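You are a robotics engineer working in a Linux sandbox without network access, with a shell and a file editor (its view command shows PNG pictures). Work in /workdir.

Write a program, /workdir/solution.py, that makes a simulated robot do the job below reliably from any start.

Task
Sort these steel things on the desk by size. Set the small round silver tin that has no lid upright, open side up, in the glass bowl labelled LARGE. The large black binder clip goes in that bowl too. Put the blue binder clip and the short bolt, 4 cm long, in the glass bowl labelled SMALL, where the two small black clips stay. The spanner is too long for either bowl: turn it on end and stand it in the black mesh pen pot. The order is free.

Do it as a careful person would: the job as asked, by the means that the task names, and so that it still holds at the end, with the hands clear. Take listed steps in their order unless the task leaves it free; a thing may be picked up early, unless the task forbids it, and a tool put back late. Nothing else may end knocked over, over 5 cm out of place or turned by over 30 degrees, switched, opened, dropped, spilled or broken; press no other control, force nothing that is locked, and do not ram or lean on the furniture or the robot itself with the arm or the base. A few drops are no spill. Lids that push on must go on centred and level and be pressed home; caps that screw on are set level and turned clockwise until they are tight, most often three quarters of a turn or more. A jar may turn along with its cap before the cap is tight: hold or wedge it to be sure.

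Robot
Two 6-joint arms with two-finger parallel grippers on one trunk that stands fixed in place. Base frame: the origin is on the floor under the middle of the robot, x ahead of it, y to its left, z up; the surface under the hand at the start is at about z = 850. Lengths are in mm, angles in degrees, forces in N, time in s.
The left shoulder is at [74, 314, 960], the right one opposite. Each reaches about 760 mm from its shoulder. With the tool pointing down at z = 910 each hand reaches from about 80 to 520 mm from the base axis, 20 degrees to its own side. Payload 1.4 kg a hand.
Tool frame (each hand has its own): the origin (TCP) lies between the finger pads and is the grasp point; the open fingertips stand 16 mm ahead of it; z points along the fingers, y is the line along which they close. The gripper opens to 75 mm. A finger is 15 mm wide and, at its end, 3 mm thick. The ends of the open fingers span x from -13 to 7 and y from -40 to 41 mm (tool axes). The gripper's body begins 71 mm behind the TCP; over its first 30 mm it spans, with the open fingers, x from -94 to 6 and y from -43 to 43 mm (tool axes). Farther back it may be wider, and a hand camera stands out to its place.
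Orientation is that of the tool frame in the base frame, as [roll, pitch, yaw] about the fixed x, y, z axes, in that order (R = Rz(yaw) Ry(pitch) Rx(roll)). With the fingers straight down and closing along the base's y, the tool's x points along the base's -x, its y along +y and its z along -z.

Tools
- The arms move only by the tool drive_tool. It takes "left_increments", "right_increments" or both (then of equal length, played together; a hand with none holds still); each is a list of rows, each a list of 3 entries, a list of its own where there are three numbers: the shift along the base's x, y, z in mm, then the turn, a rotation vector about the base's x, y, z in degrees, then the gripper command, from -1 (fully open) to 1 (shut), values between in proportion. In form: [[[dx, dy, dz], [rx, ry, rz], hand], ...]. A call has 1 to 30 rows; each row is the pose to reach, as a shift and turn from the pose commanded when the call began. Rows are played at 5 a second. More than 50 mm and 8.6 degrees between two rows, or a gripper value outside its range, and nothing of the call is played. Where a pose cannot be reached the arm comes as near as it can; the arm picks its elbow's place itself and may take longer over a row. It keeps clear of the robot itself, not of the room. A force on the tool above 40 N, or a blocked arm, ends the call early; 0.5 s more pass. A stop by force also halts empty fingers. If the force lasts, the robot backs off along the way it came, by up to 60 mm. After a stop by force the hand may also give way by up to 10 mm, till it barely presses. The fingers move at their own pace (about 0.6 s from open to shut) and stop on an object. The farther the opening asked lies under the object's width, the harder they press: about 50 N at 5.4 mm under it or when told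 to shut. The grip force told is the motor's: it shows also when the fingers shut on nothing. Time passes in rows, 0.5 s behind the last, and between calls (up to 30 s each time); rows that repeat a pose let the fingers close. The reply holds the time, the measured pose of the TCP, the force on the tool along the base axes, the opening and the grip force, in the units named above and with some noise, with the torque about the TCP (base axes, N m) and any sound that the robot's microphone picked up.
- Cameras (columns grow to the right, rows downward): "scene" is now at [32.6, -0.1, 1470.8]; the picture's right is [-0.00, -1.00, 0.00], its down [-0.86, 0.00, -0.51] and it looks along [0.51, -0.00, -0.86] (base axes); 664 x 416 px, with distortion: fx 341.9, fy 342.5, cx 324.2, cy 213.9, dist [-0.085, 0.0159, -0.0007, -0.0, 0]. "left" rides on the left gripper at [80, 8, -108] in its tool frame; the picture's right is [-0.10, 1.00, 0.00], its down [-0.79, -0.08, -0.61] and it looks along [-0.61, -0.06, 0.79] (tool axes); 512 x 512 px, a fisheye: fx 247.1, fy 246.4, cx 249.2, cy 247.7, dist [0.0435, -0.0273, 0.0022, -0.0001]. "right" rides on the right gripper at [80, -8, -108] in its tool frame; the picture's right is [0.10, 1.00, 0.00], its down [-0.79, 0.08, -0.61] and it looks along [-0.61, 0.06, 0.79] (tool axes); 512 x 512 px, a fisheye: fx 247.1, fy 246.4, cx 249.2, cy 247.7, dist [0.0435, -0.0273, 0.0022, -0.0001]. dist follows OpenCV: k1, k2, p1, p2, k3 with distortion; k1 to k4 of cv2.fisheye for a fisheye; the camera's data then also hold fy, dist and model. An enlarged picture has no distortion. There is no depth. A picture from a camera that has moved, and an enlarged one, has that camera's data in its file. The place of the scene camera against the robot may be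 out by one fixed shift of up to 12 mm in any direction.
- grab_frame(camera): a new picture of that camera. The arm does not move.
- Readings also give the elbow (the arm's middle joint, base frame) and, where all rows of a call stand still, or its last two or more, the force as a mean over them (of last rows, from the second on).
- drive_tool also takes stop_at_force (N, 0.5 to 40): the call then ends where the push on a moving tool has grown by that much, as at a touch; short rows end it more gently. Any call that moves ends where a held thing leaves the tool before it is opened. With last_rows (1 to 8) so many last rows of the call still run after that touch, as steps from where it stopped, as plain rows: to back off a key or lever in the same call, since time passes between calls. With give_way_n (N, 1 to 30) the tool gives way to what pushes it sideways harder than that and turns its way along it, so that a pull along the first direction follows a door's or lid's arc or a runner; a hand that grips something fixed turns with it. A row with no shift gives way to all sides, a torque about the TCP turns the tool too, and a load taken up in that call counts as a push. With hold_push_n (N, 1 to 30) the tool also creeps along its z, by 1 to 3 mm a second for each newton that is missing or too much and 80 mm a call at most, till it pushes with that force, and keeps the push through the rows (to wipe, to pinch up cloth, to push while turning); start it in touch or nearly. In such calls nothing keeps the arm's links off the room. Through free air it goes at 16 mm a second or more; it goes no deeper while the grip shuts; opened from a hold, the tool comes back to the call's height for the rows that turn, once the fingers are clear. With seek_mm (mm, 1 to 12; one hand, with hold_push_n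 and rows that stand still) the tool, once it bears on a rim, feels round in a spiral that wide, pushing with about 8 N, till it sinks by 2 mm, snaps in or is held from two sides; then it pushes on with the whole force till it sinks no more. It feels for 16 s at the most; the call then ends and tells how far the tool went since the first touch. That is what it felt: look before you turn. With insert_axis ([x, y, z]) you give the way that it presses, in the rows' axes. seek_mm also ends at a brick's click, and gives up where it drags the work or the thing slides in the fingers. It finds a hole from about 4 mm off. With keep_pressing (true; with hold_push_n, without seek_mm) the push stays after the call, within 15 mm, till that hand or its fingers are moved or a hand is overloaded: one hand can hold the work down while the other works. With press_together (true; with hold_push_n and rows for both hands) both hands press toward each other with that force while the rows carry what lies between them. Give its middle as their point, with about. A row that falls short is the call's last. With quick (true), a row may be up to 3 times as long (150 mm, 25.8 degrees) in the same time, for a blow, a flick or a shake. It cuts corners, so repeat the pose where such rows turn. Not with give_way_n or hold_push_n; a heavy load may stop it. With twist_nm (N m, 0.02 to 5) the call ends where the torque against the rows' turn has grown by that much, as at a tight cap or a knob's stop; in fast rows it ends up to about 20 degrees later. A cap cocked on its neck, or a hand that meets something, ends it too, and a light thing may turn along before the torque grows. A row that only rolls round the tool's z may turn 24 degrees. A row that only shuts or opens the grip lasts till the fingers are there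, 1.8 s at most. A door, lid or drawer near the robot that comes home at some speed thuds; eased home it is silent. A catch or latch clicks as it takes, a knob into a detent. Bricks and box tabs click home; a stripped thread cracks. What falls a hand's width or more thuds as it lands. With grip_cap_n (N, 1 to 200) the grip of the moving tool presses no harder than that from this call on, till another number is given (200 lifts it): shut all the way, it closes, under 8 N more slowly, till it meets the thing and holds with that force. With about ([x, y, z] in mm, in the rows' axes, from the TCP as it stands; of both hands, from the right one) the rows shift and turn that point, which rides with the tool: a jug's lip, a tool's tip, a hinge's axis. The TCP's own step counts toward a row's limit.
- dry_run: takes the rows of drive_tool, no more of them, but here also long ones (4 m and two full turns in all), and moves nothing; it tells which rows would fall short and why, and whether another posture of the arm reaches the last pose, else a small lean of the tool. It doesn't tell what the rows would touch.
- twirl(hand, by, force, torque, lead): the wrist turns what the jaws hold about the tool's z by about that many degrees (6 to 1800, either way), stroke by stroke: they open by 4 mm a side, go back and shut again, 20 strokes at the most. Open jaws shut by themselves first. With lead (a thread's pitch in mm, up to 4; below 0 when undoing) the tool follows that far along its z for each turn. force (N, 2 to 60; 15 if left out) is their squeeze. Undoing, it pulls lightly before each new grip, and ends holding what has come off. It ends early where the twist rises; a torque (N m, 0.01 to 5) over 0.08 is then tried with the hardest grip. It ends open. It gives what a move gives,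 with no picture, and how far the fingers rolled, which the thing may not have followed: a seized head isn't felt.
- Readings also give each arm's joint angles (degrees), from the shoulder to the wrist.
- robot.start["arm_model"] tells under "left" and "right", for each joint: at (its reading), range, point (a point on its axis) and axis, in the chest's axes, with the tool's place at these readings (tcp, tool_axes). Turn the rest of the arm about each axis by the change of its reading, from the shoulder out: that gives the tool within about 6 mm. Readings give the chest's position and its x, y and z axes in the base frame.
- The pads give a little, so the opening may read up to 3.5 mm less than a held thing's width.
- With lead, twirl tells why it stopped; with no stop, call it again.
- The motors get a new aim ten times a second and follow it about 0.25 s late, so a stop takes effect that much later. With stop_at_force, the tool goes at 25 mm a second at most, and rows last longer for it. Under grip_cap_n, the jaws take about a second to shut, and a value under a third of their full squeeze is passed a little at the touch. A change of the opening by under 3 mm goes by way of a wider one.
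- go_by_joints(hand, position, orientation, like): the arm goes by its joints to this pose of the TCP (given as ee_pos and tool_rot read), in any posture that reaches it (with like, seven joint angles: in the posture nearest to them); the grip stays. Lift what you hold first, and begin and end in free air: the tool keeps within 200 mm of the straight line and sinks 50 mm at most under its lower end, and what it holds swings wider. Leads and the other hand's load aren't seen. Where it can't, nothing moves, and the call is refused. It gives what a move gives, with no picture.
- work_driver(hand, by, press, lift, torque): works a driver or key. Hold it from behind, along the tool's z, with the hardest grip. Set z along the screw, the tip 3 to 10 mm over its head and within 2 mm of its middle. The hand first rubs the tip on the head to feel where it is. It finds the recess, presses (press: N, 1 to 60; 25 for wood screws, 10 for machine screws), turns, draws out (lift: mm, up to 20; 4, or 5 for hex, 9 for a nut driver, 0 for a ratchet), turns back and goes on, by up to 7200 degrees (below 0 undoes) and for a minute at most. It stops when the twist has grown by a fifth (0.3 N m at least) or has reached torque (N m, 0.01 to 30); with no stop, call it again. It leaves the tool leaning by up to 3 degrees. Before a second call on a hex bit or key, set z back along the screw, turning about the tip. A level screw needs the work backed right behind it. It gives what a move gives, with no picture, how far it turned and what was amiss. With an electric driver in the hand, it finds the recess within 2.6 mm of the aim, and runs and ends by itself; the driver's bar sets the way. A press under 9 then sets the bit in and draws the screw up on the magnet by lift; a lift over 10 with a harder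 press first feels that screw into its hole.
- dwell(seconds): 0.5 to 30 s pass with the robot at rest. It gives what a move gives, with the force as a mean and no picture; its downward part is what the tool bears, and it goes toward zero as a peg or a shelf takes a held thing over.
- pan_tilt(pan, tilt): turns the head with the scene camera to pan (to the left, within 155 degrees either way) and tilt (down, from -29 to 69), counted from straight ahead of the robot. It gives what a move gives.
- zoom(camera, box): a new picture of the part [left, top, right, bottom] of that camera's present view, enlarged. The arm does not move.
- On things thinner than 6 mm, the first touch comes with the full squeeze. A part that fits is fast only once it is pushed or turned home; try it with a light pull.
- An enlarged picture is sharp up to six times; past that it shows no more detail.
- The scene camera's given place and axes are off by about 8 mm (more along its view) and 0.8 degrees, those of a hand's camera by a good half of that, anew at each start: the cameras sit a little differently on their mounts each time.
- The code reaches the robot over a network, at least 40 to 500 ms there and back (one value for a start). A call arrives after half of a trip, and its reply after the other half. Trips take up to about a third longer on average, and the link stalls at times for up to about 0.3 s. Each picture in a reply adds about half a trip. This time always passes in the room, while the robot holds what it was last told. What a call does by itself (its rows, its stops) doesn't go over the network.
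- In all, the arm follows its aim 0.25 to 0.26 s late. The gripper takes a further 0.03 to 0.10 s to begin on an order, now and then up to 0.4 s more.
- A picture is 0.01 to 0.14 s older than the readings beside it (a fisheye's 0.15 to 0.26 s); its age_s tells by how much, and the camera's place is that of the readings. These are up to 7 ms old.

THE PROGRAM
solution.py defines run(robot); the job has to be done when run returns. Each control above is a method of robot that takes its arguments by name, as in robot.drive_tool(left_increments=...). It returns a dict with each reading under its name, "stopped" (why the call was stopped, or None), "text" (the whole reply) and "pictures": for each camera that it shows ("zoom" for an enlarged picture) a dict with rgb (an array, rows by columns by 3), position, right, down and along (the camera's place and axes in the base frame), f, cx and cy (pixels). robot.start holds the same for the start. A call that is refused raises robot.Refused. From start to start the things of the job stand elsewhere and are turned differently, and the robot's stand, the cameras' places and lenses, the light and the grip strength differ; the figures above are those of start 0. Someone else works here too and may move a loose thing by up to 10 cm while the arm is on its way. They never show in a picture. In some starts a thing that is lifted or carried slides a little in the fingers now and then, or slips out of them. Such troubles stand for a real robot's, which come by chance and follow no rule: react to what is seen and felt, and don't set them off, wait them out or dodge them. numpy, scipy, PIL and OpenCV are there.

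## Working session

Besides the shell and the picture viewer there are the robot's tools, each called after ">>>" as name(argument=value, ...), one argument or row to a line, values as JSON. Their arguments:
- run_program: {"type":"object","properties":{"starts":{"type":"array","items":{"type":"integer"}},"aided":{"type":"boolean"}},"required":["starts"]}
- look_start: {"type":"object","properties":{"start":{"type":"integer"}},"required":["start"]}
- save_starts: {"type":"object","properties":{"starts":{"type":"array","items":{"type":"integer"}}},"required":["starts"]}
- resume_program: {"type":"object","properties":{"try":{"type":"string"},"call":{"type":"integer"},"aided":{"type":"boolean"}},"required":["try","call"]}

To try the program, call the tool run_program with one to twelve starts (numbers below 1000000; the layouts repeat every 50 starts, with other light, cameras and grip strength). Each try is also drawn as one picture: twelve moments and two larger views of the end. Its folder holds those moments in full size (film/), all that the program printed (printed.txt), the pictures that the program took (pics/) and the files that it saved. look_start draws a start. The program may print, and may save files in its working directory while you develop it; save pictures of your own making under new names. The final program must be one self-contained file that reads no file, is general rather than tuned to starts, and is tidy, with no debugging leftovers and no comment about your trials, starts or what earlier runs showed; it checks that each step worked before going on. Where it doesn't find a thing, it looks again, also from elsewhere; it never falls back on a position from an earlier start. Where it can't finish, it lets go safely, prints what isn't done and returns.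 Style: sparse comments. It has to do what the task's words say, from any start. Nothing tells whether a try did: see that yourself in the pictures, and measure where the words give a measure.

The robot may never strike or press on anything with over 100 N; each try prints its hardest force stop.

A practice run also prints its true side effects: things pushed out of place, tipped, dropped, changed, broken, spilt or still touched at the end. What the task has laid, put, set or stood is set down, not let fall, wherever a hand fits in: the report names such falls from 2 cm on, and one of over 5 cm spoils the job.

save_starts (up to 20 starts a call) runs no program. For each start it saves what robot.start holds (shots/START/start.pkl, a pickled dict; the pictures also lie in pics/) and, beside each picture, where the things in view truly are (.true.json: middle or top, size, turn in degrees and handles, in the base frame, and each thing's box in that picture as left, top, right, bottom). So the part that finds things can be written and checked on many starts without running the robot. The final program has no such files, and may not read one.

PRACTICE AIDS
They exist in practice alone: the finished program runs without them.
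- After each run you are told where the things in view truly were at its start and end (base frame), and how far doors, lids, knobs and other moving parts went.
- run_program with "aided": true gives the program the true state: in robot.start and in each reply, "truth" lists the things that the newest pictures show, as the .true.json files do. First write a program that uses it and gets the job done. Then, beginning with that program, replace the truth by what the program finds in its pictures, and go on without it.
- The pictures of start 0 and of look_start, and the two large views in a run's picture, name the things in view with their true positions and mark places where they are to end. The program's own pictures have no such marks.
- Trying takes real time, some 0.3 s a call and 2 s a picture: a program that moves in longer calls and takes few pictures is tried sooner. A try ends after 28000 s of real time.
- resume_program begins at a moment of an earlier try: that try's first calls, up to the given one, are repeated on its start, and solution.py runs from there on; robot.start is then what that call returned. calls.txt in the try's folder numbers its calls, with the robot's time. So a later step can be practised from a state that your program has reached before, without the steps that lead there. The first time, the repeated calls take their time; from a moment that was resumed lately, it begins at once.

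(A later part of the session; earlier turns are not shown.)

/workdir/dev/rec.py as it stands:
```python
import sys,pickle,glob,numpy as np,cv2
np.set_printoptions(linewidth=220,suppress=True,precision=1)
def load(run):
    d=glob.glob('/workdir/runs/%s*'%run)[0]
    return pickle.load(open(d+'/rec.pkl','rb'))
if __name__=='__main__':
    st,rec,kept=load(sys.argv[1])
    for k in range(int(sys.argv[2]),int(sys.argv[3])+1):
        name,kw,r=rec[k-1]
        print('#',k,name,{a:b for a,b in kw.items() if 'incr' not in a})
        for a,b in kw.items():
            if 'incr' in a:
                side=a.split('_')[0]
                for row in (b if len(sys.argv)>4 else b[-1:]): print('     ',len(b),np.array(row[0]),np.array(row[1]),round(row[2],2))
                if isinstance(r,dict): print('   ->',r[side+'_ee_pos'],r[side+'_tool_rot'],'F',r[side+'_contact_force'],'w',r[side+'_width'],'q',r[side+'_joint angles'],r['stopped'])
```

View /workdir/runs/034_start338/film.png

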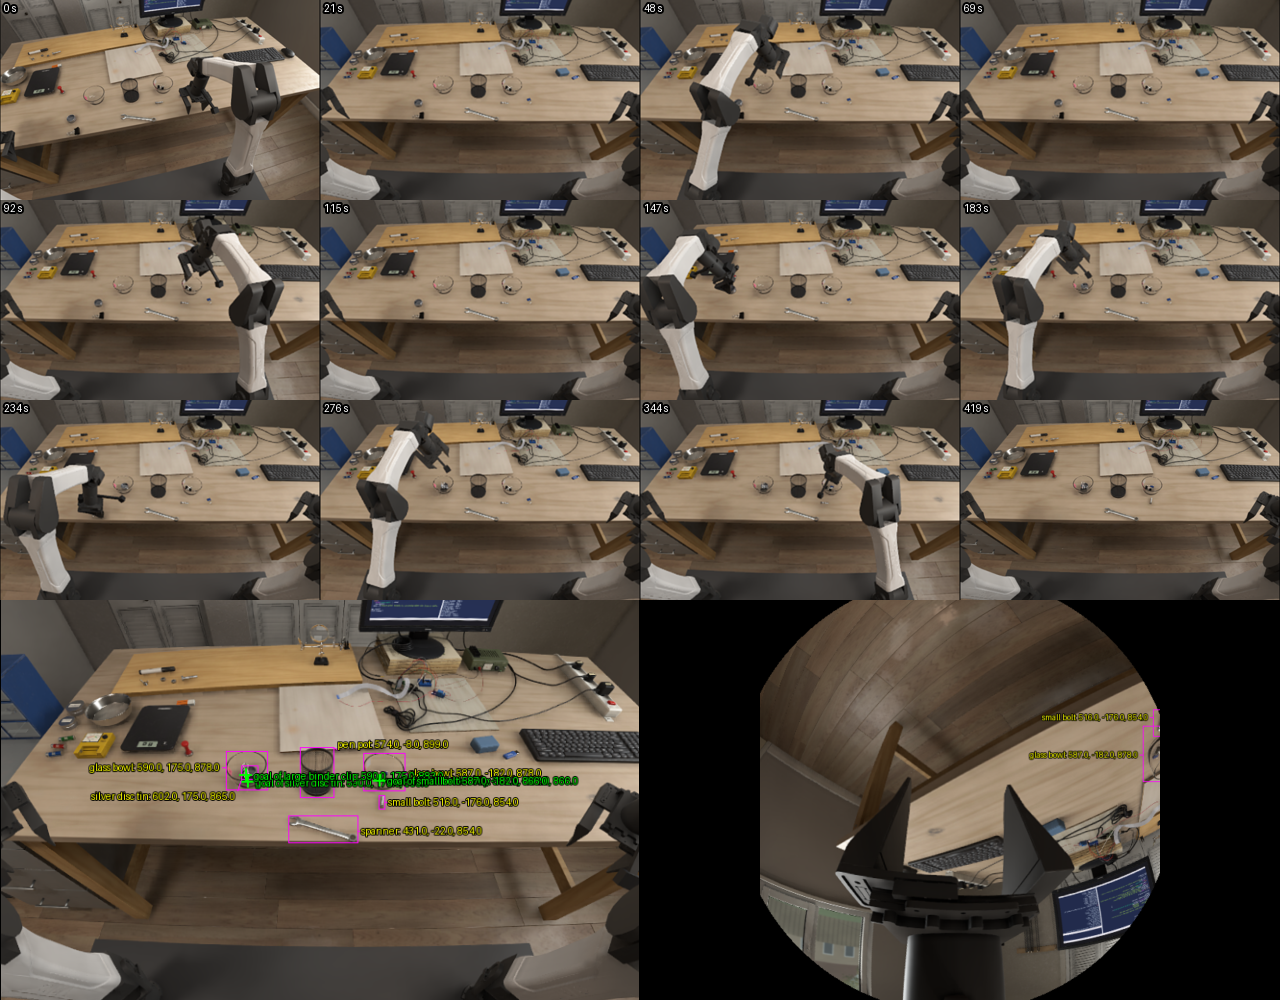

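```bash
cd /workdir; ls; ls -d */034_start338 034_start338 2>/dev/null; free -m
```

```text
build.py
dev
final_023.py
final_027.py
mont.py
pics
runs
shots
solution.py
src
src_007
src_008
src_011
src_018
src_019
src_021
src_027
start0
tab.py
v
runs/034_start338
               total        used        free      shared  buff/cache   available
Mem:            3984         312        3724          13         143        3672
Swap:              0           0           0
```

```bash
cd /workdir; cat dev/picreplay.py; cat dev/lg.sh; cat build.py; wc -l src/*.py
```

```text
"""picreplay FINALRUN DEVRUN_OF_SAME_START [last picture]: feeds a final run's pictures to the dev build"""
import sys,types,os,cv2,json,glob,numpy as np
from rec import load
from scipy.spatial.transform import Rotation
import pickle; st=pickle.load(open('/workdir/shots/%d/start.pkl'%(int(sys.argv[1].split('start')[1])%50),'rb')) if sys.argv[2]=='-' else load(sys.argv[2])[0]
last=int(sys.argv[3]) if len(sys.argv)>3 else 9999
pics=[f for f in sorted(glob.glob('/workdir/runs/%s/pics/*.png'%sys.argv[1])) if 0<int(os.path.basename(f)[:3])<=last]
D='/tmp/rp_'+sys.argv[1]; os.makedirs(D,exist_ok=True); src=open(os.environ.get('SOL','/workdir/solution.py')).read(); os.chdir(D)
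m=types.ModuleType('sol'); sys.modules['sol']=m; exec(compile(src,'sol','exec'),m.__dict__)
class End(BaseException): pass
def pic(f):
    d=json.load(open(f[:-3]+'json')); d['rgb']=cv2.imread(f)[...,::-1].copy(); return d
class Fake:
    class Refused(Exception): pass
    start=st
    def __init__(s): s.r={k:v for k,v in st.items() if k!='pictures'}; s.r['stopped']=None
    def setq(s,side,q):
        arm=job.arms[side]; p,R=arm.chain.forward(q)[:2]
        s.r[side+'_ee_pos']=p[0].tolist(); s.r[side+'_tool_rot']=Rotation.from_matrix(R[0]).as_euler('xyz',degrees=True).tolist()
        j=np.array(s.r[side+'_joint angles']); j[m.JOINTS]=q; s.r[side+'_joint angles']=j.tolist()
    def drive_tool(s,**k):
        side='left' if 'left_increments' in k else 'right'; arm=job.arms[side]
        row=k[side+'_increments'][-1]; p,R=arm.chain.forward(arm.aim)[:2]
        q=sys._getframe(1).f_locals['part'][-1]
        s.setq(side,q); s.r[side+'_width']=arm.opening
        return s.r
    def dwell(s,**k): return s.r
    def pan_tilt(s,**k): return s.r
    def nxt(s,name):
        if not pics: raise End
        f=pics.pop(0)
        if name not in os.path.basename(f): print('diverged',f,name); raise End
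        m.note('pic',os.path.basename(f)) if name!='zoom' else 0
        return {**s.r,'pictures':{name:pic(f)}}
    def grab_frame(s,camera): return s.nxt(camera)
    def zoom(s,**k):
        f=sys._getframe(3)
        if f.f_code.co_name=='pot_change' and f.f_back.f_code.co_name=='survey': return s.z
        if sys._getframe(2).f_code.co_name=='deliver': return s.z
        s.z=s.nxt('zoom'); return s.z
fake=Fake(); job=m.Job(fake)
if len(sys.argv)>4: exec(open('/workdir/dev/'+sys.argv[4]).read())
try: job.run()
except End: pass

#!/bin/bash
grep -v -e refit -e '   lower' -e 'search' -e ' rest' -e ' near ' -e ' look ' -e ' vessel ' -e ' tips' runs/$1/dev.txt | sed "s/np.float64//g; s/'//g"
import glob,sys,re
s=''.join(open(f).read() for f in sorted(glob.glob('/workdir/src/p*.py')))
if 'final' in sys.argv: s=''.join(l for l in s.splitlines(True) if not l.rstrip().endswith('#D'))
else: s+=open('/workdir/dev/devhead.py').read()
if 'drop' in sys.argv:
    kinds=[a.replace('_',' ') for a in sys.argv[sys.argv.index('drop')+2:]]
    s+='\nDROP_LOW = %s\nDROP_KINDS = %s\n'%(sys.argv[sys.argv.index('drop')+1], kinds or 'list(GOALS)')+open('/workdir/dev/drophook.py').read()
compile(s,'solution.py','exec'); open('/workdir/solution.py','w').write(s); print(len(s.splitlines()),'lines')
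  366 src/p1_geom.py
  377 src/p2_vision.py
  197 src/p3_desk.py
  378 src/p4_arm.py
  249 src/p5_plan.py
  355 src/p6_job.py
 1922 total
```

```bash
cd /workdir; cat src/p6_job.py; cat dev/devhead.py
```

```text
# ---------------------------------------------------------------- the job

GOALS = {"tin": "LARGE", "large clip": "LARGE", "blue clip": "SMALL", "bolt": "SMALL", "spanner": "pot"}
SQUEEZE = {"tin": 25, "large clip": 30, "blue clip": 25, "bolt": 35, "spanner": 30}
ATTEMPTS = 8
SEARCHES = 3
ROUNDS = 30


class Job:
    def __init__(self, robot):
        self.robot, self.desk = robot, Desk(robot)
        self.arms = {side: Arm(robot, side, self.desk) for side in ("left", "right")}
        self.places, self.contents, self.done = {}, {}, set()
        self.attempts, self.failed = dict.fromkeys(GOALS, 0), {kind: [] for kind in GOALS}
        self.misses, self.doubted, self.upturned = dict.fromkeys(GOALS, 0), set(), False
        # a fit can also break down on a picture that shows too little
        self.troubles = (Setback, robot.Refused, ValueError, IndexError, cv2.error)

    def use(self, arm):
        """Gives one arm the desk to itself."""
        for other in self.arms.values():
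            if other is not arm:
                other.park()
        return arm

    def carrier(self):
        return next((arm for arm in self.arms.values() if arm.load is not None), None)

    def loose(self):
        """The kinds that are neither in their place nor in a hand."""
        held = self.carrier() and self.carrier().load.kind
        return [kind for kind in GOALS if kind not in self.done and kind != held]

    def pending(self):
        """The kinds that are still worth a try; those that could not be found or reached come last."""
        kinds = [kind for kind in self.loose() if self.attempts[kind] < ATTEMPTS and self.misses[kind] < SEARCHES]
        return sorted(kinds, key=self.misses.get)

    # looking

    def survey(self):
        self.use(None)
        self.desk.survey(self.loose())
        truth_check(self)  #D

    def prepare(self):
        """Calibrates the arms and tells the bowls apart: SMALL is the one that holds the black clips."""
        for side, arm in self.arms.items():
            if not arm.calibrated:
                self.use(arm).calibrate()
            self.inspect(side)
        large, small = sorted(self.arms, key=lambda side: self.contents[side].black)
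        self.places = {"SMALL": small, "LARGE": large, "pot": "pot"}

    def track(self, view, place):
        """Updates a vessel's place from a picture."""
        known = self.desk.vessels[place]
        found = max(fit_rim(view, known), fit_rim(view, known, (2,)), key=lambda fit: fit.score)
        note("  rim", place, (found.at - known.at)[:2].round(1), round(found.score, 2), round(found.seen, 2))  #D
        if found.seen > 0.3 and found.score < 0.35:
            self.doubt(place, f"the rim of a {known.kind} is not where it was")
        elif found.seen > 0.3 and found.score > 0.5:
            known.at = found.at

    def doubt(self, subject, complaint):
        """Asks for a new survey, unless the last one has already found the subject where it is now taken to be."""
        at = {**self.desk.vessels, **self.desk.things}[subject].at
        if not any(name == subject and np.linalg.norm(at - place) < 6 for name, place in self.doubted):
            self.doubted.add((subject, tuple(at)))
            raise Setback(complaint)

    def inspect(self, place):
        """Looks into a bowl from above and notes what lies in it."""
        arm, bowl = self.use(self.arms[place]), self.desk.vessels[place]
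        arm.open(STROKE)
        q = arm.viewpoint(bowl.at, 200)
        if q is None:
            raise Setback("no view into a bowl was found")
        arm.travel(q)
        view = arm.look()
        self.track(view, place)
        self.contents[place] = Contents(view, bowl)
        note("  inspect", place, round(self.contents[place].tin.score, 2), self.contents[place].black)  #D
        return self.contents[place]

    def heap(self, place):
        """What lies in a vessel, as obstacles; a bowl that has moved is looked into again."""
        if place == "pot":
            return []
        if np.linalg.norm(self.contents[place].at - self.desk.vessels[place].at) > 4 and self.carrier() is None:
            self.inspect(place)
        return self.contents[place].placed(self.desk.vessels[place].at)

    def confirm(self, kind, released=False):
        """Looks whether a thing is in its vessel; a part of it will do if it has just been let go in a bowl."""
        place = self.places[GOALS[kind]]
        if place == "pot":
            self.use(None)
            sign = self.desk.pot_change() if self.desk.filled else 0
        else:
            before, now = self.contents[place], self.inspect(place)
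            sign = now.tin.score if kind == "tin" else now.change(before) * (3 if released else 1)
        note("  sign", kind, sign)  #D
        if sign > SIGNS[kind]:
            self.done.add(kind)
            self.upturned |= kind == "tin" and not self.contents[place].hollow
        return kind in self.done

    def search(self, kind):
        """Looks for what the scene camera does not find: in its vessel, then over the desk with the hand cameras."""
        desk = self.desk
        if self.confirm(kind):
            return
        for side in sorted(self.arms, key=lambda side: side != self.places[GOALS[kind]]):
            arm = self.arms[side]
            for place, ahead, out in ((side, 60, 45), ("pot", 60, 0), (side, -90, 130), (side, -130, 0)):
                q = arm.viewpoint(desk.vessels[place].at + [ahead, out * arm.sign, 0], 240)
                if q is not None:
                    self.use(arm).travel(q)
                    desk.find_things(arm.look(), [kind])
                    if kind in desk.things:
                        return
        self.misses[kind] += 1

    def check_vessels(self, arm):
        """Makes sure, by the scene camera and by the hand's, that the vessels are still where the map has them."""
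        desk = self.desk
        hand = arm.look()
        middle = np.mean([vessel.at for vessel in desk.vessels.values()], 0)
        scene = desk.enlarge(middle + 60 * UP, 0.42).moved(desk.error)
        scene.hide(arm.outline() + arm.hulls(arm.q), 6)
        keep("check", scene, *desk.vessels.values())  #D
        for place, vessel in desk.vessels.items():
            steep = unit(vessel.at + vessel.height * UP - hand.eye)[2] < -0.5
            fits = [fit for fit in (fit_rim(view, vessel) for view in [scene, hand][:1 + steep]) if fit.seen > 0.3]
            note("  vessel", place, steep, [(round(f.score, 2), round(f.seen, 2), round(np.linalg.norm(f.at - vessel.at), 1)) for f in fits])  #D
            if fits and max(fit.score for fit in fits) < 0.33:
                self.doubt(place, f"the rim of a {vessel.kind} is not where it was")

    def check_neighbours(self, view, target):
        """Makes sure that what lies near a thing is still where the map has it."""
        for thing in self.desk.things.values():
            if thing is not target and np.linalg.norm(thing.at - target.at) < 120 + thing.reach:
                fit = self.desk.measure(view, thing, 5, 5)
                note("  near", thing.kind, round(fit.score, 2), round(fit.seen, 2))  #D
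                if fit.seen > 0.8 and fit.score < 0.12:
                    self.doubt(thing.kind, f"the {thing.kind} is not where it was")

    # moving things

    def hover(self, arm, p, R, height):
        """Brings the hand over a pose, first above the vessels and then as low as is safe, and looks."""
        q = arm.solve(p, R)[0][0]
        for extra in (0, 15, 30, 50, 75):
            low = arm.column(q, p[2] + height + extra)[-1]
            points = carried(arm.body(), *arm.poses(low))
            if clearance(points, self.desk.obstacles())[0] > 13:
                break
        high = arm.column(low, p[2] + height + extra + DESK + CRUISE - points[..., 2].min())[-1]
        self.use(arm).travel(high)
        self.check_vessels(arm)
        arm.descend(low)
        return arm.look()

    def plan(self, thing):
        """The arm and the move that take a thing, or else push it to where it can be taken."""
        place = self.places[GOALS[thing.kind]]
        for arms in ([arm for side, arm in self.arms.items() if place in (side, "pot")], self.arms.values()):
            plan = plan_transfer(arms, thing, self.desk.vessels[place], self.heap(place), self.desk.obstacles(),
                                 self.failed[thing.kind])
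            if plan is not None:
                note("pick", thing.kind, plan[0].side, describe(plan[1]), "->", describe(plan[2]))  #D
                return plan[:2]
        plan = plan_nudge(self.arms.values(), thing, self.desk)
        if plan is None:
            self.misses[thing.kind] += 1
            raise Setback(f"no way to move the {thing.kind} was found")
        note("nudge", thing.kind, plan[0].side, describe(plan[1]), plan[1].stroke)  #D
        return plan

    def reach(self, kind):
        """Looks at a thing from close by and lowers the open fingers onto it; gives the arm and its move."""
        desk = self.desk
        for _ in range(3):
            thing = desk.things[kind]
            arm, move = self.plan(thing)
            self.use(arm).open(move.opening)
            view = self.hover(arm, move.p, move.R, max(42, 105 - (move.R @ arm.mount[0])[2]))
            seen = desk.measure(view, thing, 16, 14)
            note("  seen", (seen.at - thing.at)[:2].round(1), round(seen.yaw - thing.yaw, 1), round(seen.score, 2), round(seen.seen, 2))  #D
            keep("hover", view, seen)  #D
            if seen.score < 0.8 * LEAST_FIT[kind]:
                self.failed[kind] += [move.R] * (self.attempts[kind] > 1)
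                raise Setback(f"the {kind} is not where it was")
            self.check_neighbours(view, thing)
            desk.things[kind] = seen
            if np.linalg.norm(seen.at - thing.at) < 7 and abs(seen.yaw - thing.yaw) < 8:
                break
        else:
            raise Setback(f"the {kind} could not be pinned down")
        twist = turn((seen.yaw - thing.yaw) * UP)
        move.p, move.R = seen.at + twist @ (move.p - thing.at), twist @ move.R
        arm.settle(move.p, move.R)
        short = arm.lower(move.p, move.R, 0 if kind == "tin" else 5)
        note("  down", round(short, 1), (arm.pose()[0] - move.p).round(1), turn_between(arm.pose()[1], move.R).round(1))  #D
        if short > 4.5:
            self.failed[kind].append(move.R)
            raise Setback(f"the fingers met something over the {kind}")
        return arm, move

    def pick(self, kind):
        arm, move = self.reach(kind)
        if move.load is None:
            arm.sweep(move.stroke)
            raise Setback(f"the {kind} had to be pushed into the open")
        arm.shut(SQUEEZE[kind])
        note("  width", arm.width)  #D
        if not -4.5 < arm.width - move.load.width < 5.5:
            arm.open(move.opening)
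            self.failed[kind].append(move.R)
            raise Setback(f"the grip on the {kind} failed")
        arm.load, arm.load.source = move.load, (arm.pose()[0], move.R)
        del self.desk.things[kind]
        arm.rise(30, 0.3)
        self.check_grip(arm)

    def check_grip(self, arm):
        if not arm.holding():
            raise Setback(f"the {arm.load.kind} is no longer in the fingers")

    def carry(self, arm, place):
        """Brings a load over its vessel; gives the move that lets go of it, and a look from there."""
        desk, kind, vessel = self.desk, arm.load.kind, self.desk.vessels[place]
        for _ in range(3):
            release = plan_release(arm, arm.load, vessel, self.heap(place), desk.obstacles())
            if release is None:
                break
            bottom = carried(arm.body(), release.p, release.R)[:, 2].min()
            view = self.hover(arm, release.p, release.R, DESK + vessel.height + 24 - bottom)
            self.check_grip(arm)
            swing = desk.swing(arm.load, arm.pose(), arm.outline()) if place == "pot" else 0
            if abs(swing) < 5:
                return release, view
            arm.load = arm.load.swung(swing)
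        self.failed[kind].append(arm.load.source[1])
        self.put_back(arm)
        raise Setback(f"no way to set the {kind} down was found")

    def deliver(self, arm):
        desk, kind = self.desk, arm.load.kind
        place = self.places[GOALS[kind]]
        release, view = self.carry(arm, place)
        vessel = desk.vessels[place]
        before = vessel.at
        keep("over", view)  #D
        self.track(view, place)
        p = release.p + vessel.at - before
        arm.settle(p, release.R)
        short = arm.lower(p, release.R, 6 if place == "pot" else 0)
        note("  set", describe(release), round(short, 1), (arm.pose()[0] - p).round(1), turn_between(arm.pose()[1], release.R).round(1), arm.width)  #D
        self.check_grip(arm)
        if short > (25 if place == "pot" else 12):
            raise Setback(f"the {kind} met something on its way down")
        arm.open(release.opening)
        arm.load = None
        if place == "pot":
            arm.back_off()
            arm.rise(25)
            desk.filled = True
        else:
            arm.climb(DESK + vessel.height + 40)
        if not self.confirm(kind, released=True):
            raise Setback(f"the {kind} was not seen in its place")

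    def put_back(self, arm):
        """Sets what the hand holds down where it was taken."""
        p, R = arm.load.source
        self.hover(arm, p, R, 42)
        arm.settle(p, R)
        if arm.lower(p, R) > 15:
            raise Setback(f"the {arm.load.kind} could not be put back")
        arm.open(arm.width + 14)
        arm.load = None
        arm.climb(p[2] + 60)

    def recover(self):
        """Gets the hands out of wherever they are; what is still held stays held."""
        for arm in self.arms.values():
            if not arm.parked:
                arm.read(self.robot.dwell(seconds=0.5))
                if arm.load is not None and not arm.holding():
                    arm.load = None
                arm.climb(arm.pose()[0][2] + 60)
                if arm.load is None:
                    arm.open(STROKE)

    def work(self):
        """One round: map the desk and move one thing."""
        self.survey()
        if not self.places:
            self.prepare()
            self.survey()
        arm = self.carrier()
        kind = arm.load.kind if arm else self.pending()[0]
        if arm is None and kind not in self.desk.things:
            self.search(kind)
            if kind not in self.desk.things:
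                return
        self.attempts[kind] += 1
        if arm is None:
            self.pick(kind)
        elif self.attempts[kind] % 3 == 0:
            self.failed[kind].append(arm.load.source[1])
            self.put_back(arm)
            raise Setback(f"the {kind} needs another grip")
        self.deliver(self.carrier())

    def finish(self):
        for _ in range(3):
            try:
                if self.carrier() is not None:
                    self.put_back(self.carrier())
                self.use(None)
                break
            except self.troubles as trouble:
                print(f"Clearing the hands: {trouble}.")
        for kind in GOALS:
            if kind not in self.done:
                print(f"Not done: the {kind} has not been seen in its place.")
        if self.upturned:
            print("Not done: the tin does not stand open side up.")

    def run(self):
        troubled = False
        for _ in range(ROUNDS):
            try:
                if troubled:
                    self.recover()
                troubled = False
                if self.carrier() is None and not self.pending():
                    break
                self.work()
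            except self.troubles as trouble:
                print(f"Looking again: {trouble}.")
                troubled = True
        self.finish()


def run(robot):
    robot = Recorder(robot)  #D
    Job(robot).run()
    robot.finish()  #D


# ---- development only
import pickle, time, traceback, os
_LOG = open('dev.txt', 'w'); _KEPT = []; _REC = []; _T0 = time.process_time()
np.set_printoptions(linewidth=200, suppress=True, precision=1)
def note(*a, level=1):
    print(('#%d ' % len(_REC)) + ' ' * 6 * (level - 1), *a, file=_LOG, flush=True)
def describe(m):
    a = Rotation.from_matrix(m.R @ DOWNWARD).as_euler('ZXY', degrees=True)
    return 'c%.0f ypr(%.0f %.0f %.0f) o%.0f' % (m.cost, a[0], -a[2], a[1], m.opening) + (' gap%.0f' % m.gap if hasattr(m, 'gap') else '') + (' ' + str(np.array(m.info)) if hasattr(m, 'info') else '')
def keep(tag, view, *more):
    v = copy.copy(view); v.rgb = cv2.imencode('.png', np.clip(view.rgb + 0.0, 0, 255).round().astype(np.uint8))[1]; v.bright = None; v.blind = np.packbits(v.blind > 0)
    _KEPT.append((tag, len(_REC), vars(v), [vars(m) if isinstance(m, Thing) else None for m in more]))
def truth_check(job):
    note('survey', {k: v.at[:2].round().tolist() for k, v in job.desk.vessels.items()}, {k: (v.at[:2].round().tolist(), round(float(v.yaw)), round(v.score, 2)) for k, v in job.desk.things.items()})
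class Recorder:
    def __init__(s, robot):
        s.r = robot; s.start = robot.start; s.Refused = robot.Refused
        if 'left' not in s.start.get('pictures', {}):
            s.start = dict(s.start); s.start['pictures'] = {c: robot.grab_frame(camera=c)['pictures'][c] for c in ('left', 'right')}
        import builtins
        def pr(*a, **k):
            builtins.print(*a, **k)
            if 'file' not in k: builtins.print('#%d !!' % len(_REC), *a, file=_LOG, flush=True)
        globals()['print'] = pr
    def __getattr__(s, name):
        def call(**k):
            try: r = getattr(s.r, name)(**k)
            except s.Refused as e:
                _REC.append((name, k, str(e))); raise
            c = {a: b for a, b in r.items() if a != 'pictures'}
            c['pictures'] = {a: {**p, 'rgb': cv2.imencode('.png', p['rgb'])[1]} for a, p in r.get('pictures', {}).items()}
            _REC.append((name, k, c)); return r
        return call
    def finish(s):
        note('cpu', round(time.process_time() - _T0), 'clock', [r[2].get('clock') for r in _REC if isinstance(r[2], dict) and 'clock' in r[2]][-1])
        pickle.dump((s.start, _REC, _KEPT), open('rec.pkl', 'wb'))
_run = run
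def run(robot):
    try: _run(robot)
    except Exception:
        note(traceback.format_exc()); pickle.dump((robot.start, _REC, _KEPT), open('rec.pkl', 'wb')); raise
```

```bash
cd /workdir; cat src/p3_desk.py; ls runs/034_start338; tail -n 20 runs/034_start338/calls.txt | cut -c1-250; tail -n 20 runs/034_start338/dev.txt; cat runs/034_start338/printed.txt
```

```text
# ---------------------------------------------------------------- the desk

LEAST_FIT = {"tin": 0.42, "large clip": 0.42, "blue clip": 0.35, "spanner": 0.3, "bolt": 0.22}
# what shows that a thing is in its vessel: the fit of the tin, and the area that each other thing changes
SIGNS = {"tin": 0.38, "large clip": 400, "blue clip": 180, "bolt": 140, "spanner": 400}


class Contents:
    """What a picture from above shows in a bowl."""

    def __init__(self, view, bowl):
        grid, height = Grid.around(bowl.at, 80, 0.5), DESK + 11
        plan = Plan(grid, *view.flatten(grid, height), view.eye)
        rim = np.zeros(grid.shape, np.uint8)
        line = cast(circle(bowl.at + RIMS["bowl"][1] * UP, RIMS["bowl"][0], 90), view.eye, height)
        width = 6 * (view.eye[2] - height) / (view.eye[2] - DESK - RIMS["bowl"][1])
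        cv2.polylines(rim, [np.rint(grid.cells(line)).astype(np.int32)], True, 1, int(width / grid.step))
        label = cv2.morphologyEx(np.uint8(plan.layers["pink"] > 0.5), cv2.MORPH_CLOSE, np.ones((13, 13)))
        self.inside = plan.valid & (rim == 0) & ~grow(label, 4) & grid.cover([circle(bowl.at, 42)])
        self.colours, self.cell = blur(np.log(plan.rgb + 20), 1.2), grid.step ** 2
        black = opened((plan.layers["dark"] > 0.5) & self.inside, 7)
        blue = opened((plan.layers["blue"] > 0.5) & self.inside, 4)
        contrast = cv2.morphologyEx(plan.bright, cv2.MORPH_GRADIENT, np.ones((5, 5)))
        covered = black | blue | opened((contrast > 0.45) & self.inside, 4)
        _, parts, stats, _ = cv2.connectedComponentsWithStats(np.uint8(grow(covered, 2)))
        covered &= stats[parts, cv2.CC_STAT_AREA] * self.cell > 150
        raised = view.moved(np.pad(-6.5 * UP, (0, 3)))
        self.tin = match(Plan(grid, *raised.flatten(grid), raised.eye), "tin", bowl.at, 28, [0.0])
        self.tin.at = self.tin.at + 6.5 * UP
        mouth = Grid.around(self.tin.at, 16, 0.5)
        shades = blur(np.log(view.flatten(mouth, self.tin.at[2] + self.tin.height)[0].mean(2) + 8), 1.2)
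        self.hollow = np.ptp(np.percentile(shades[mouth.cover([circle(self.tin.at, 16)])], (4, 96))) > 0.28
        self.black, self.at, self.obstacles = black.sum() * self.cell, bowl.at, []
        if self.tin.score > SIGNS["tin"]:
            self.obstacles.append(self.tin)
            covered &= ~grow(grid.cover(cast(hull, view.eye, height) for hull in self.tin.hulls()), 6)
        self.obstacles.append(Heap(grid, covered, 18))
        keep("inspect", view, bowl, self.tin)  #D

    def placed(self, at):
        """The things as obstacles, with the bowl at a new place."""
        obstacles = copy.deepcopy(self.obstacles)
        for obstacle in obstacles:
            obstacle.at = obstacle.at + at - self.at
        return obstacles

    def change(self, before):
        """The area that looks different from an earlier picture."""
        both, slack = self.inside & before.inside, np.ones((5, 5))
        now = self.colours - np.median((self.colours - before.colours)[both], 0)
        change = np.maximum(now - cv2.dilate(before.colours, slack), cv2.erode(before.colours, slack) - now).max(2)
        return opened((change > 0.17) & both, 4).sum() * self.cell


class Desk:
    """What is known of the desk: its map, the vessels, the loose things and the clutter."""

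    def __init__(self, robot):
        self.robot, self.error = robot, None
        self.grid = Grid((260, -620), (820, 620), 1.0)
        self.vessels, self.things, self.clutter, self.foreign = {}, {}, [], {}
        self.edge = self.whole = self.atlas = self.empty_pot = None
        self.filled = False

    def standing(self):
        """The vessels, and the room that the spanner takes once it is in the pot."""
        return [*self.vessels.values(), *([Thing("filled pot", self.vessels["pot"].at)] if self.filled else [])]

    def obstacles(self):
        return [*self.standing(), *self.things.values(), *self.clutter]

    def depth(self, points):
        return points[..., 0] - self.edge[0] - self.edge[1] * points[..., 1]

    def enlarge(self, point, half_angle):
        """An enlarged picture of the scene camera around a point."""
        half, size = half_angle * self.whole.focal[0] * np.array([1, 0.625]), self.whole.blind.shape[::-1]
        middle = np.clip(self.whole.project(np.array(point, float)), half, size - half)
        box = [int(value) for value in (*(middle - half), *(middle + half))]
        return View(self.robot.zoom(camera="scene", box=box)["pictures"]["zoom"])

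    def plan(self, view, grid, hidden=()):
        """A top view of the desk alone, without what the given things cover."""
        rgb, valid = view.flatten(grid)
        covered = grid.cover(cast(hull, view.eye) for thing in hidden for hull in thing.hulls())
        return Plan(grid, rgb, valid & (self.depth(grid.points()) > 1.5) & ~grow(covered, 1.5 / grid.step), view.eye)

    def measure(self, view, guess, shift, span):
        """A thing's place and heading, within shift and span of a guess."""
        hidden = [thing for thing in (*self.standing(), *self.things.values()) if thing.kind != guess.kind]
        reach = guess.reach + shift + 2 * guess.height + 25
        for step, fineness in ((1.0, 1.0), (0.5, 0.25)):
            plan = self.plan(view, Grid.around(guess.at, reach, step), hidden)
            guess = match(plan, guess.kind, guess.at, shift, headings(guess.kind, guess.yaw, span, fineness))
            shift, span = 2.5, 200 / guess.reach
        return guess

    def find_vessels(self, view, reaches):
        """The two bowls and the pot, or None."""
        plan, found = Plan(self.grid, *view.flatten(self.grid), view.eye), []
        for kind, count, least in (("bowl", 2, 0.55), ("pot", 3, 0.42)):
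            fits = [fit_rim(view, rim, reaches) for rim in find_rims(plan, kind, 4)]
            for fit in sorted(fits, key=lambda fit: -fit.score):
                apart = all(np.linalg.norm(fit.at - other.at) > 75 for other in found)
                if fit.score > least and fit.seen > 0.5 and apart and len(found) < count:
                    found.append(fit)
            if len(found) < count:
                return None
        return found

    def view_pot(self):
        return self.enlarge(self.vessels["pot"].at + 110 * UP, 0.2).moved(self.error)

    def compare_pot(self, view):
        """A raster around the pot, how much each cell differs from when the pot was empty, and where that is known."""
        grid = Grid.around(cast(self.vessels["pot"].at + 110 * UP, view.eye), 170, 1.0)
        (now, seen), (before, known) = view.flatten(grid), self.empty_pot.flatten(grid)
        change = np.log((now + 20) / (before + 20))
        return grid, blur(np.abs(change - np.median(change[seen & known], 0)).mean(2), 1.5), seen & known

    def pot_change(self):
        """The area in and over the pot that looks different from when it was empty."""
        room, view = Thing("filled pot", self.vessels["pot"].at), self.view_pot()
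        grid, change, known = self.compare_pot(view)
        keep("pot", view, room); keep("emptypot", self.empty_pot)  #D
        within = grid.cover(cast(hull, view.eye) for hull in room.hulls())
        return opened((change > 0.2) & known & within, 4).sum()

    def swing(self, load, pose, arm_outline):
        """How far a load that hangs over the pot has turned between the fingers; 0 if that cannot be seen."""
        view = self.view_pot()
        grid, change, known = self.compare_pot(view)
        known &= ~grow(grid.cover(cast(hull, view.eye) for hull in arm_outline), 4)
        change, fits = np.minimum(change, 0.25) * 4, {0: 0.0}
        for angle in range(-30, 31, 2):
            body = grid.cover(cast(carried(hull, *pose), view.eye) for hull in load.swung(angle).hulls)
            body, beside = body & known, grow(body, 10) & ~grow(body, 3) & known
            if min(body.sum(), beside.sum()) > 300:
                fits[angle] = change[body].mean() - change[beside].mean()
        best = max(fits, key=fits.get)
        note("  swing", best, round(fits[best], 2), round(fits[0], 2), len(fits))  #D
        return best if fits[best] > 0.4 else 0

    def find_things(self, view, kinds):
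        """Searches a view for the given kinds; what else lay about when a thing was first found is not that thing."""
        plan = self.plan(view, self.grid, [*self.standing(), *self.things.values()])
        back, pot = max(vessel.at[0] for vessel in self.vessels.values()) + 90, self.vessels["pot"]
        for kind in sorted(kinds, key=list(LEAST_FIT).index):
            fits = sorted(search(plan, kind, back), key=lambda fit: np.linalg.norm(fit.at - pot.at) / 3000 - fit.score)
            note("search", kind, [(f.at[:2].round().tolist(), round(f.score, 2), round(f.stray, 2)) for f in fits if f.score > 0.7 * LEAST_FIT[kind]], level=2)  #D
            for fit in fits:
                if fit.score > LEAST_FIT[kind] and clearance(fit.at[None], self.foreign.get(kind, [])) > 3:
                    self.things[kind] = self.measure(view, fit, 4, 10)
                    plan.exclude(self.things[kind].hulls(), 3)
                    break
        return plan

    def scan(self):
        return stitch([self.enlarge((x, y, DESK), 0.27) for x in (400, 600) for y in (-330, 0, 330)])

    def aim_camera(self):
        """Finds a place for the head from which it sees the three vessels, and levels its camera on them."""
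        for pan, tilt in ((0, 53), (0, 46), (12, 57), (-12, 57)):
            self.robot.pan_tilt(pan=pan, tilt=tilt)
            self.robot.dwell(seconds=0.5)
            self.whole = View(self.robot.grab_frame(camera="scene")["pictures"]["scene"])
            view = self.scan()
            vessels = self.find_vessels(view, (8, 5, 5))
            if vessels:
                self.error = level(view, vessels)
                return view
        raise Setback("the bowls and the pot were not found")

    def survey(self, kinds):
        """Maps the desk anew; the arms have to be out of the way."""
        view = (self.aim_camera() if self.error is None else self.scan()).moved(self.error)
        vessels = self.find_vessels(view, (8, 4, 2, 2)) or self.find_vessels(view, (8, 5, 5))
        if not vessels:
            raise Setback("a bowl or the pot was not found")
        right, left = sorted(vessels[:2], key=lambda bowl: bowl.at[1])
        self.vessels, self.things = {"left": left, "right": right, "pot": vessels[2]}, {}
        plan = Plan(self.grid, *view.flatten(self.grid), view.eye)
        self.edge = self.edge or front_edge(plan, vessels)
        self.atlas = Atlas(plan, self.depth(self.grid.points()), vessels)
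        plan = self.find_things(view, kinds)
        plan.exclude([hull for thing in (*vessels, *self.things.values()) for hull in thing.hulls()], 8)
        odd = (plan.layers["any"] > 0.5) & plan.valid & (self.depth(self.grid.points()) > 6)
        self.clutter = [Heap(self.grid, opened(odd, 4), 45)]
        self.foreign = dict.fromkeys(self.things, self.clutter) | self.foreign
        self.filled &= "spanner" not in self.things
        if self.empty_pot is not None and not self.filled:  #D
            note("  empty", self.pot_change())  #D
        if not self.filled:
            self.empty_pot = self.view_pot()
        keep("survey", view, *vessels, *self.things.values())  #D
calls.txt
dev.txt
film
film.png
pics
printed.txt
solution.py
278 396.4 s drive_tool
279 397.2 s drive_tool
280 398.1 s drive_tool
281 398.9 s drive_tool
282 401.1 s drive_tool
283 403.0 s drive_tool
284 405.9 s drive_tool
285 407.1 s dwell
286 408.1 s drive_tool
287 409.2 s drive_tool
288 410.4 s drive_tool
289 412.2 s drive_tool
290 413.5 s drive_tool
291 417.7 s drive_tool
292 417.8 s zoom
293 418.0 s zoom
294 418.2 s zoom
295 418.4 s zoom
296 418.5 s zoom
297 418.7 s zoom
#266    look right 0.84 [-0.6 -0.2  0.2] [-0.1 -0.3 -0.1]
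#266          refit 13 30 [-0.7 -0.4  0.1 -1.9 -0.5 -3.  -1.1 -1.2  6.9  7.9 -2.5  3.1  0.2 -0.2  0.4  0.1  0.1  0.5  0.8]
#266          rest [-0.2 -0.2  0.3] [-0.2 -0.2  0.2]
#266    seen [ 0.  -3.5] 0.0 0.54 0.78
#266    near spanner 0.67 0.66
#269           lower 15.0 11.0 2.1 [ 1.5  0.1 34.3] [ 0.3 -0.6 -0.2]
#270           lower 15.0 14.0 6.1 [-1.2  0.4 20.2] [ 0.  -0.1  0.1]
#271           lower 8.5 10.1 7.0 [ 0.5 -0.6 10.1] [ 0.1  0.2 -0.1]
#272           lower 2.5 0.3 5.4 [0.4 0.1 9.8] [-0.1  0.   0.2]
#273           lower 2.3 3.5 7.6 [ 0.4 -0.3  6.4] [-0.1 -0.1  0.1]
#274           lower 2.0 3.3 6.4 [-0.5  0.7  3.1] [-0.1  0.2  0.1]
#275           lower 2.0 0.4 5.1 [-0.2 -0.6  2.7] [-0.1  0.3  0.1]
#276           lower 2.0 0.1 6.7 [-0.8  0.4  2.6] [-0.1 -0.1 -0. ]
#277           lower 2.0 -0.0 8.6 [-0.6 -0.7  2.6] [-0.1 -0.1 -0.1]
#278           lower 2.0 0.0 10.6 [-0.6  0.3  2.6] [ 0.  -0.1 -0. ]
#279           lower 2.0 0.1 12.6 [-0.4 -0.2  2.5] [ 0.  -0.1 -0.1]
#280           lower 2.0 0.1 14.6 [-0.6  0.5  2.4] [ 0.5  0.2 -0. ]
#281    down 2.9 [-0.8  0.5  2.9] [ 0.6  0.2 -0. ]
#282    width 5.4
#284 !! Looking again: the right arm stopped: stopped in row 10 (right hand): the held thing left the tool; the commanded pose is now the measured one.
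Looking again: the right arm stopped: stopped in row 10 (right hand): the held thing left the tool; the commanded pose is now the measured one.
```

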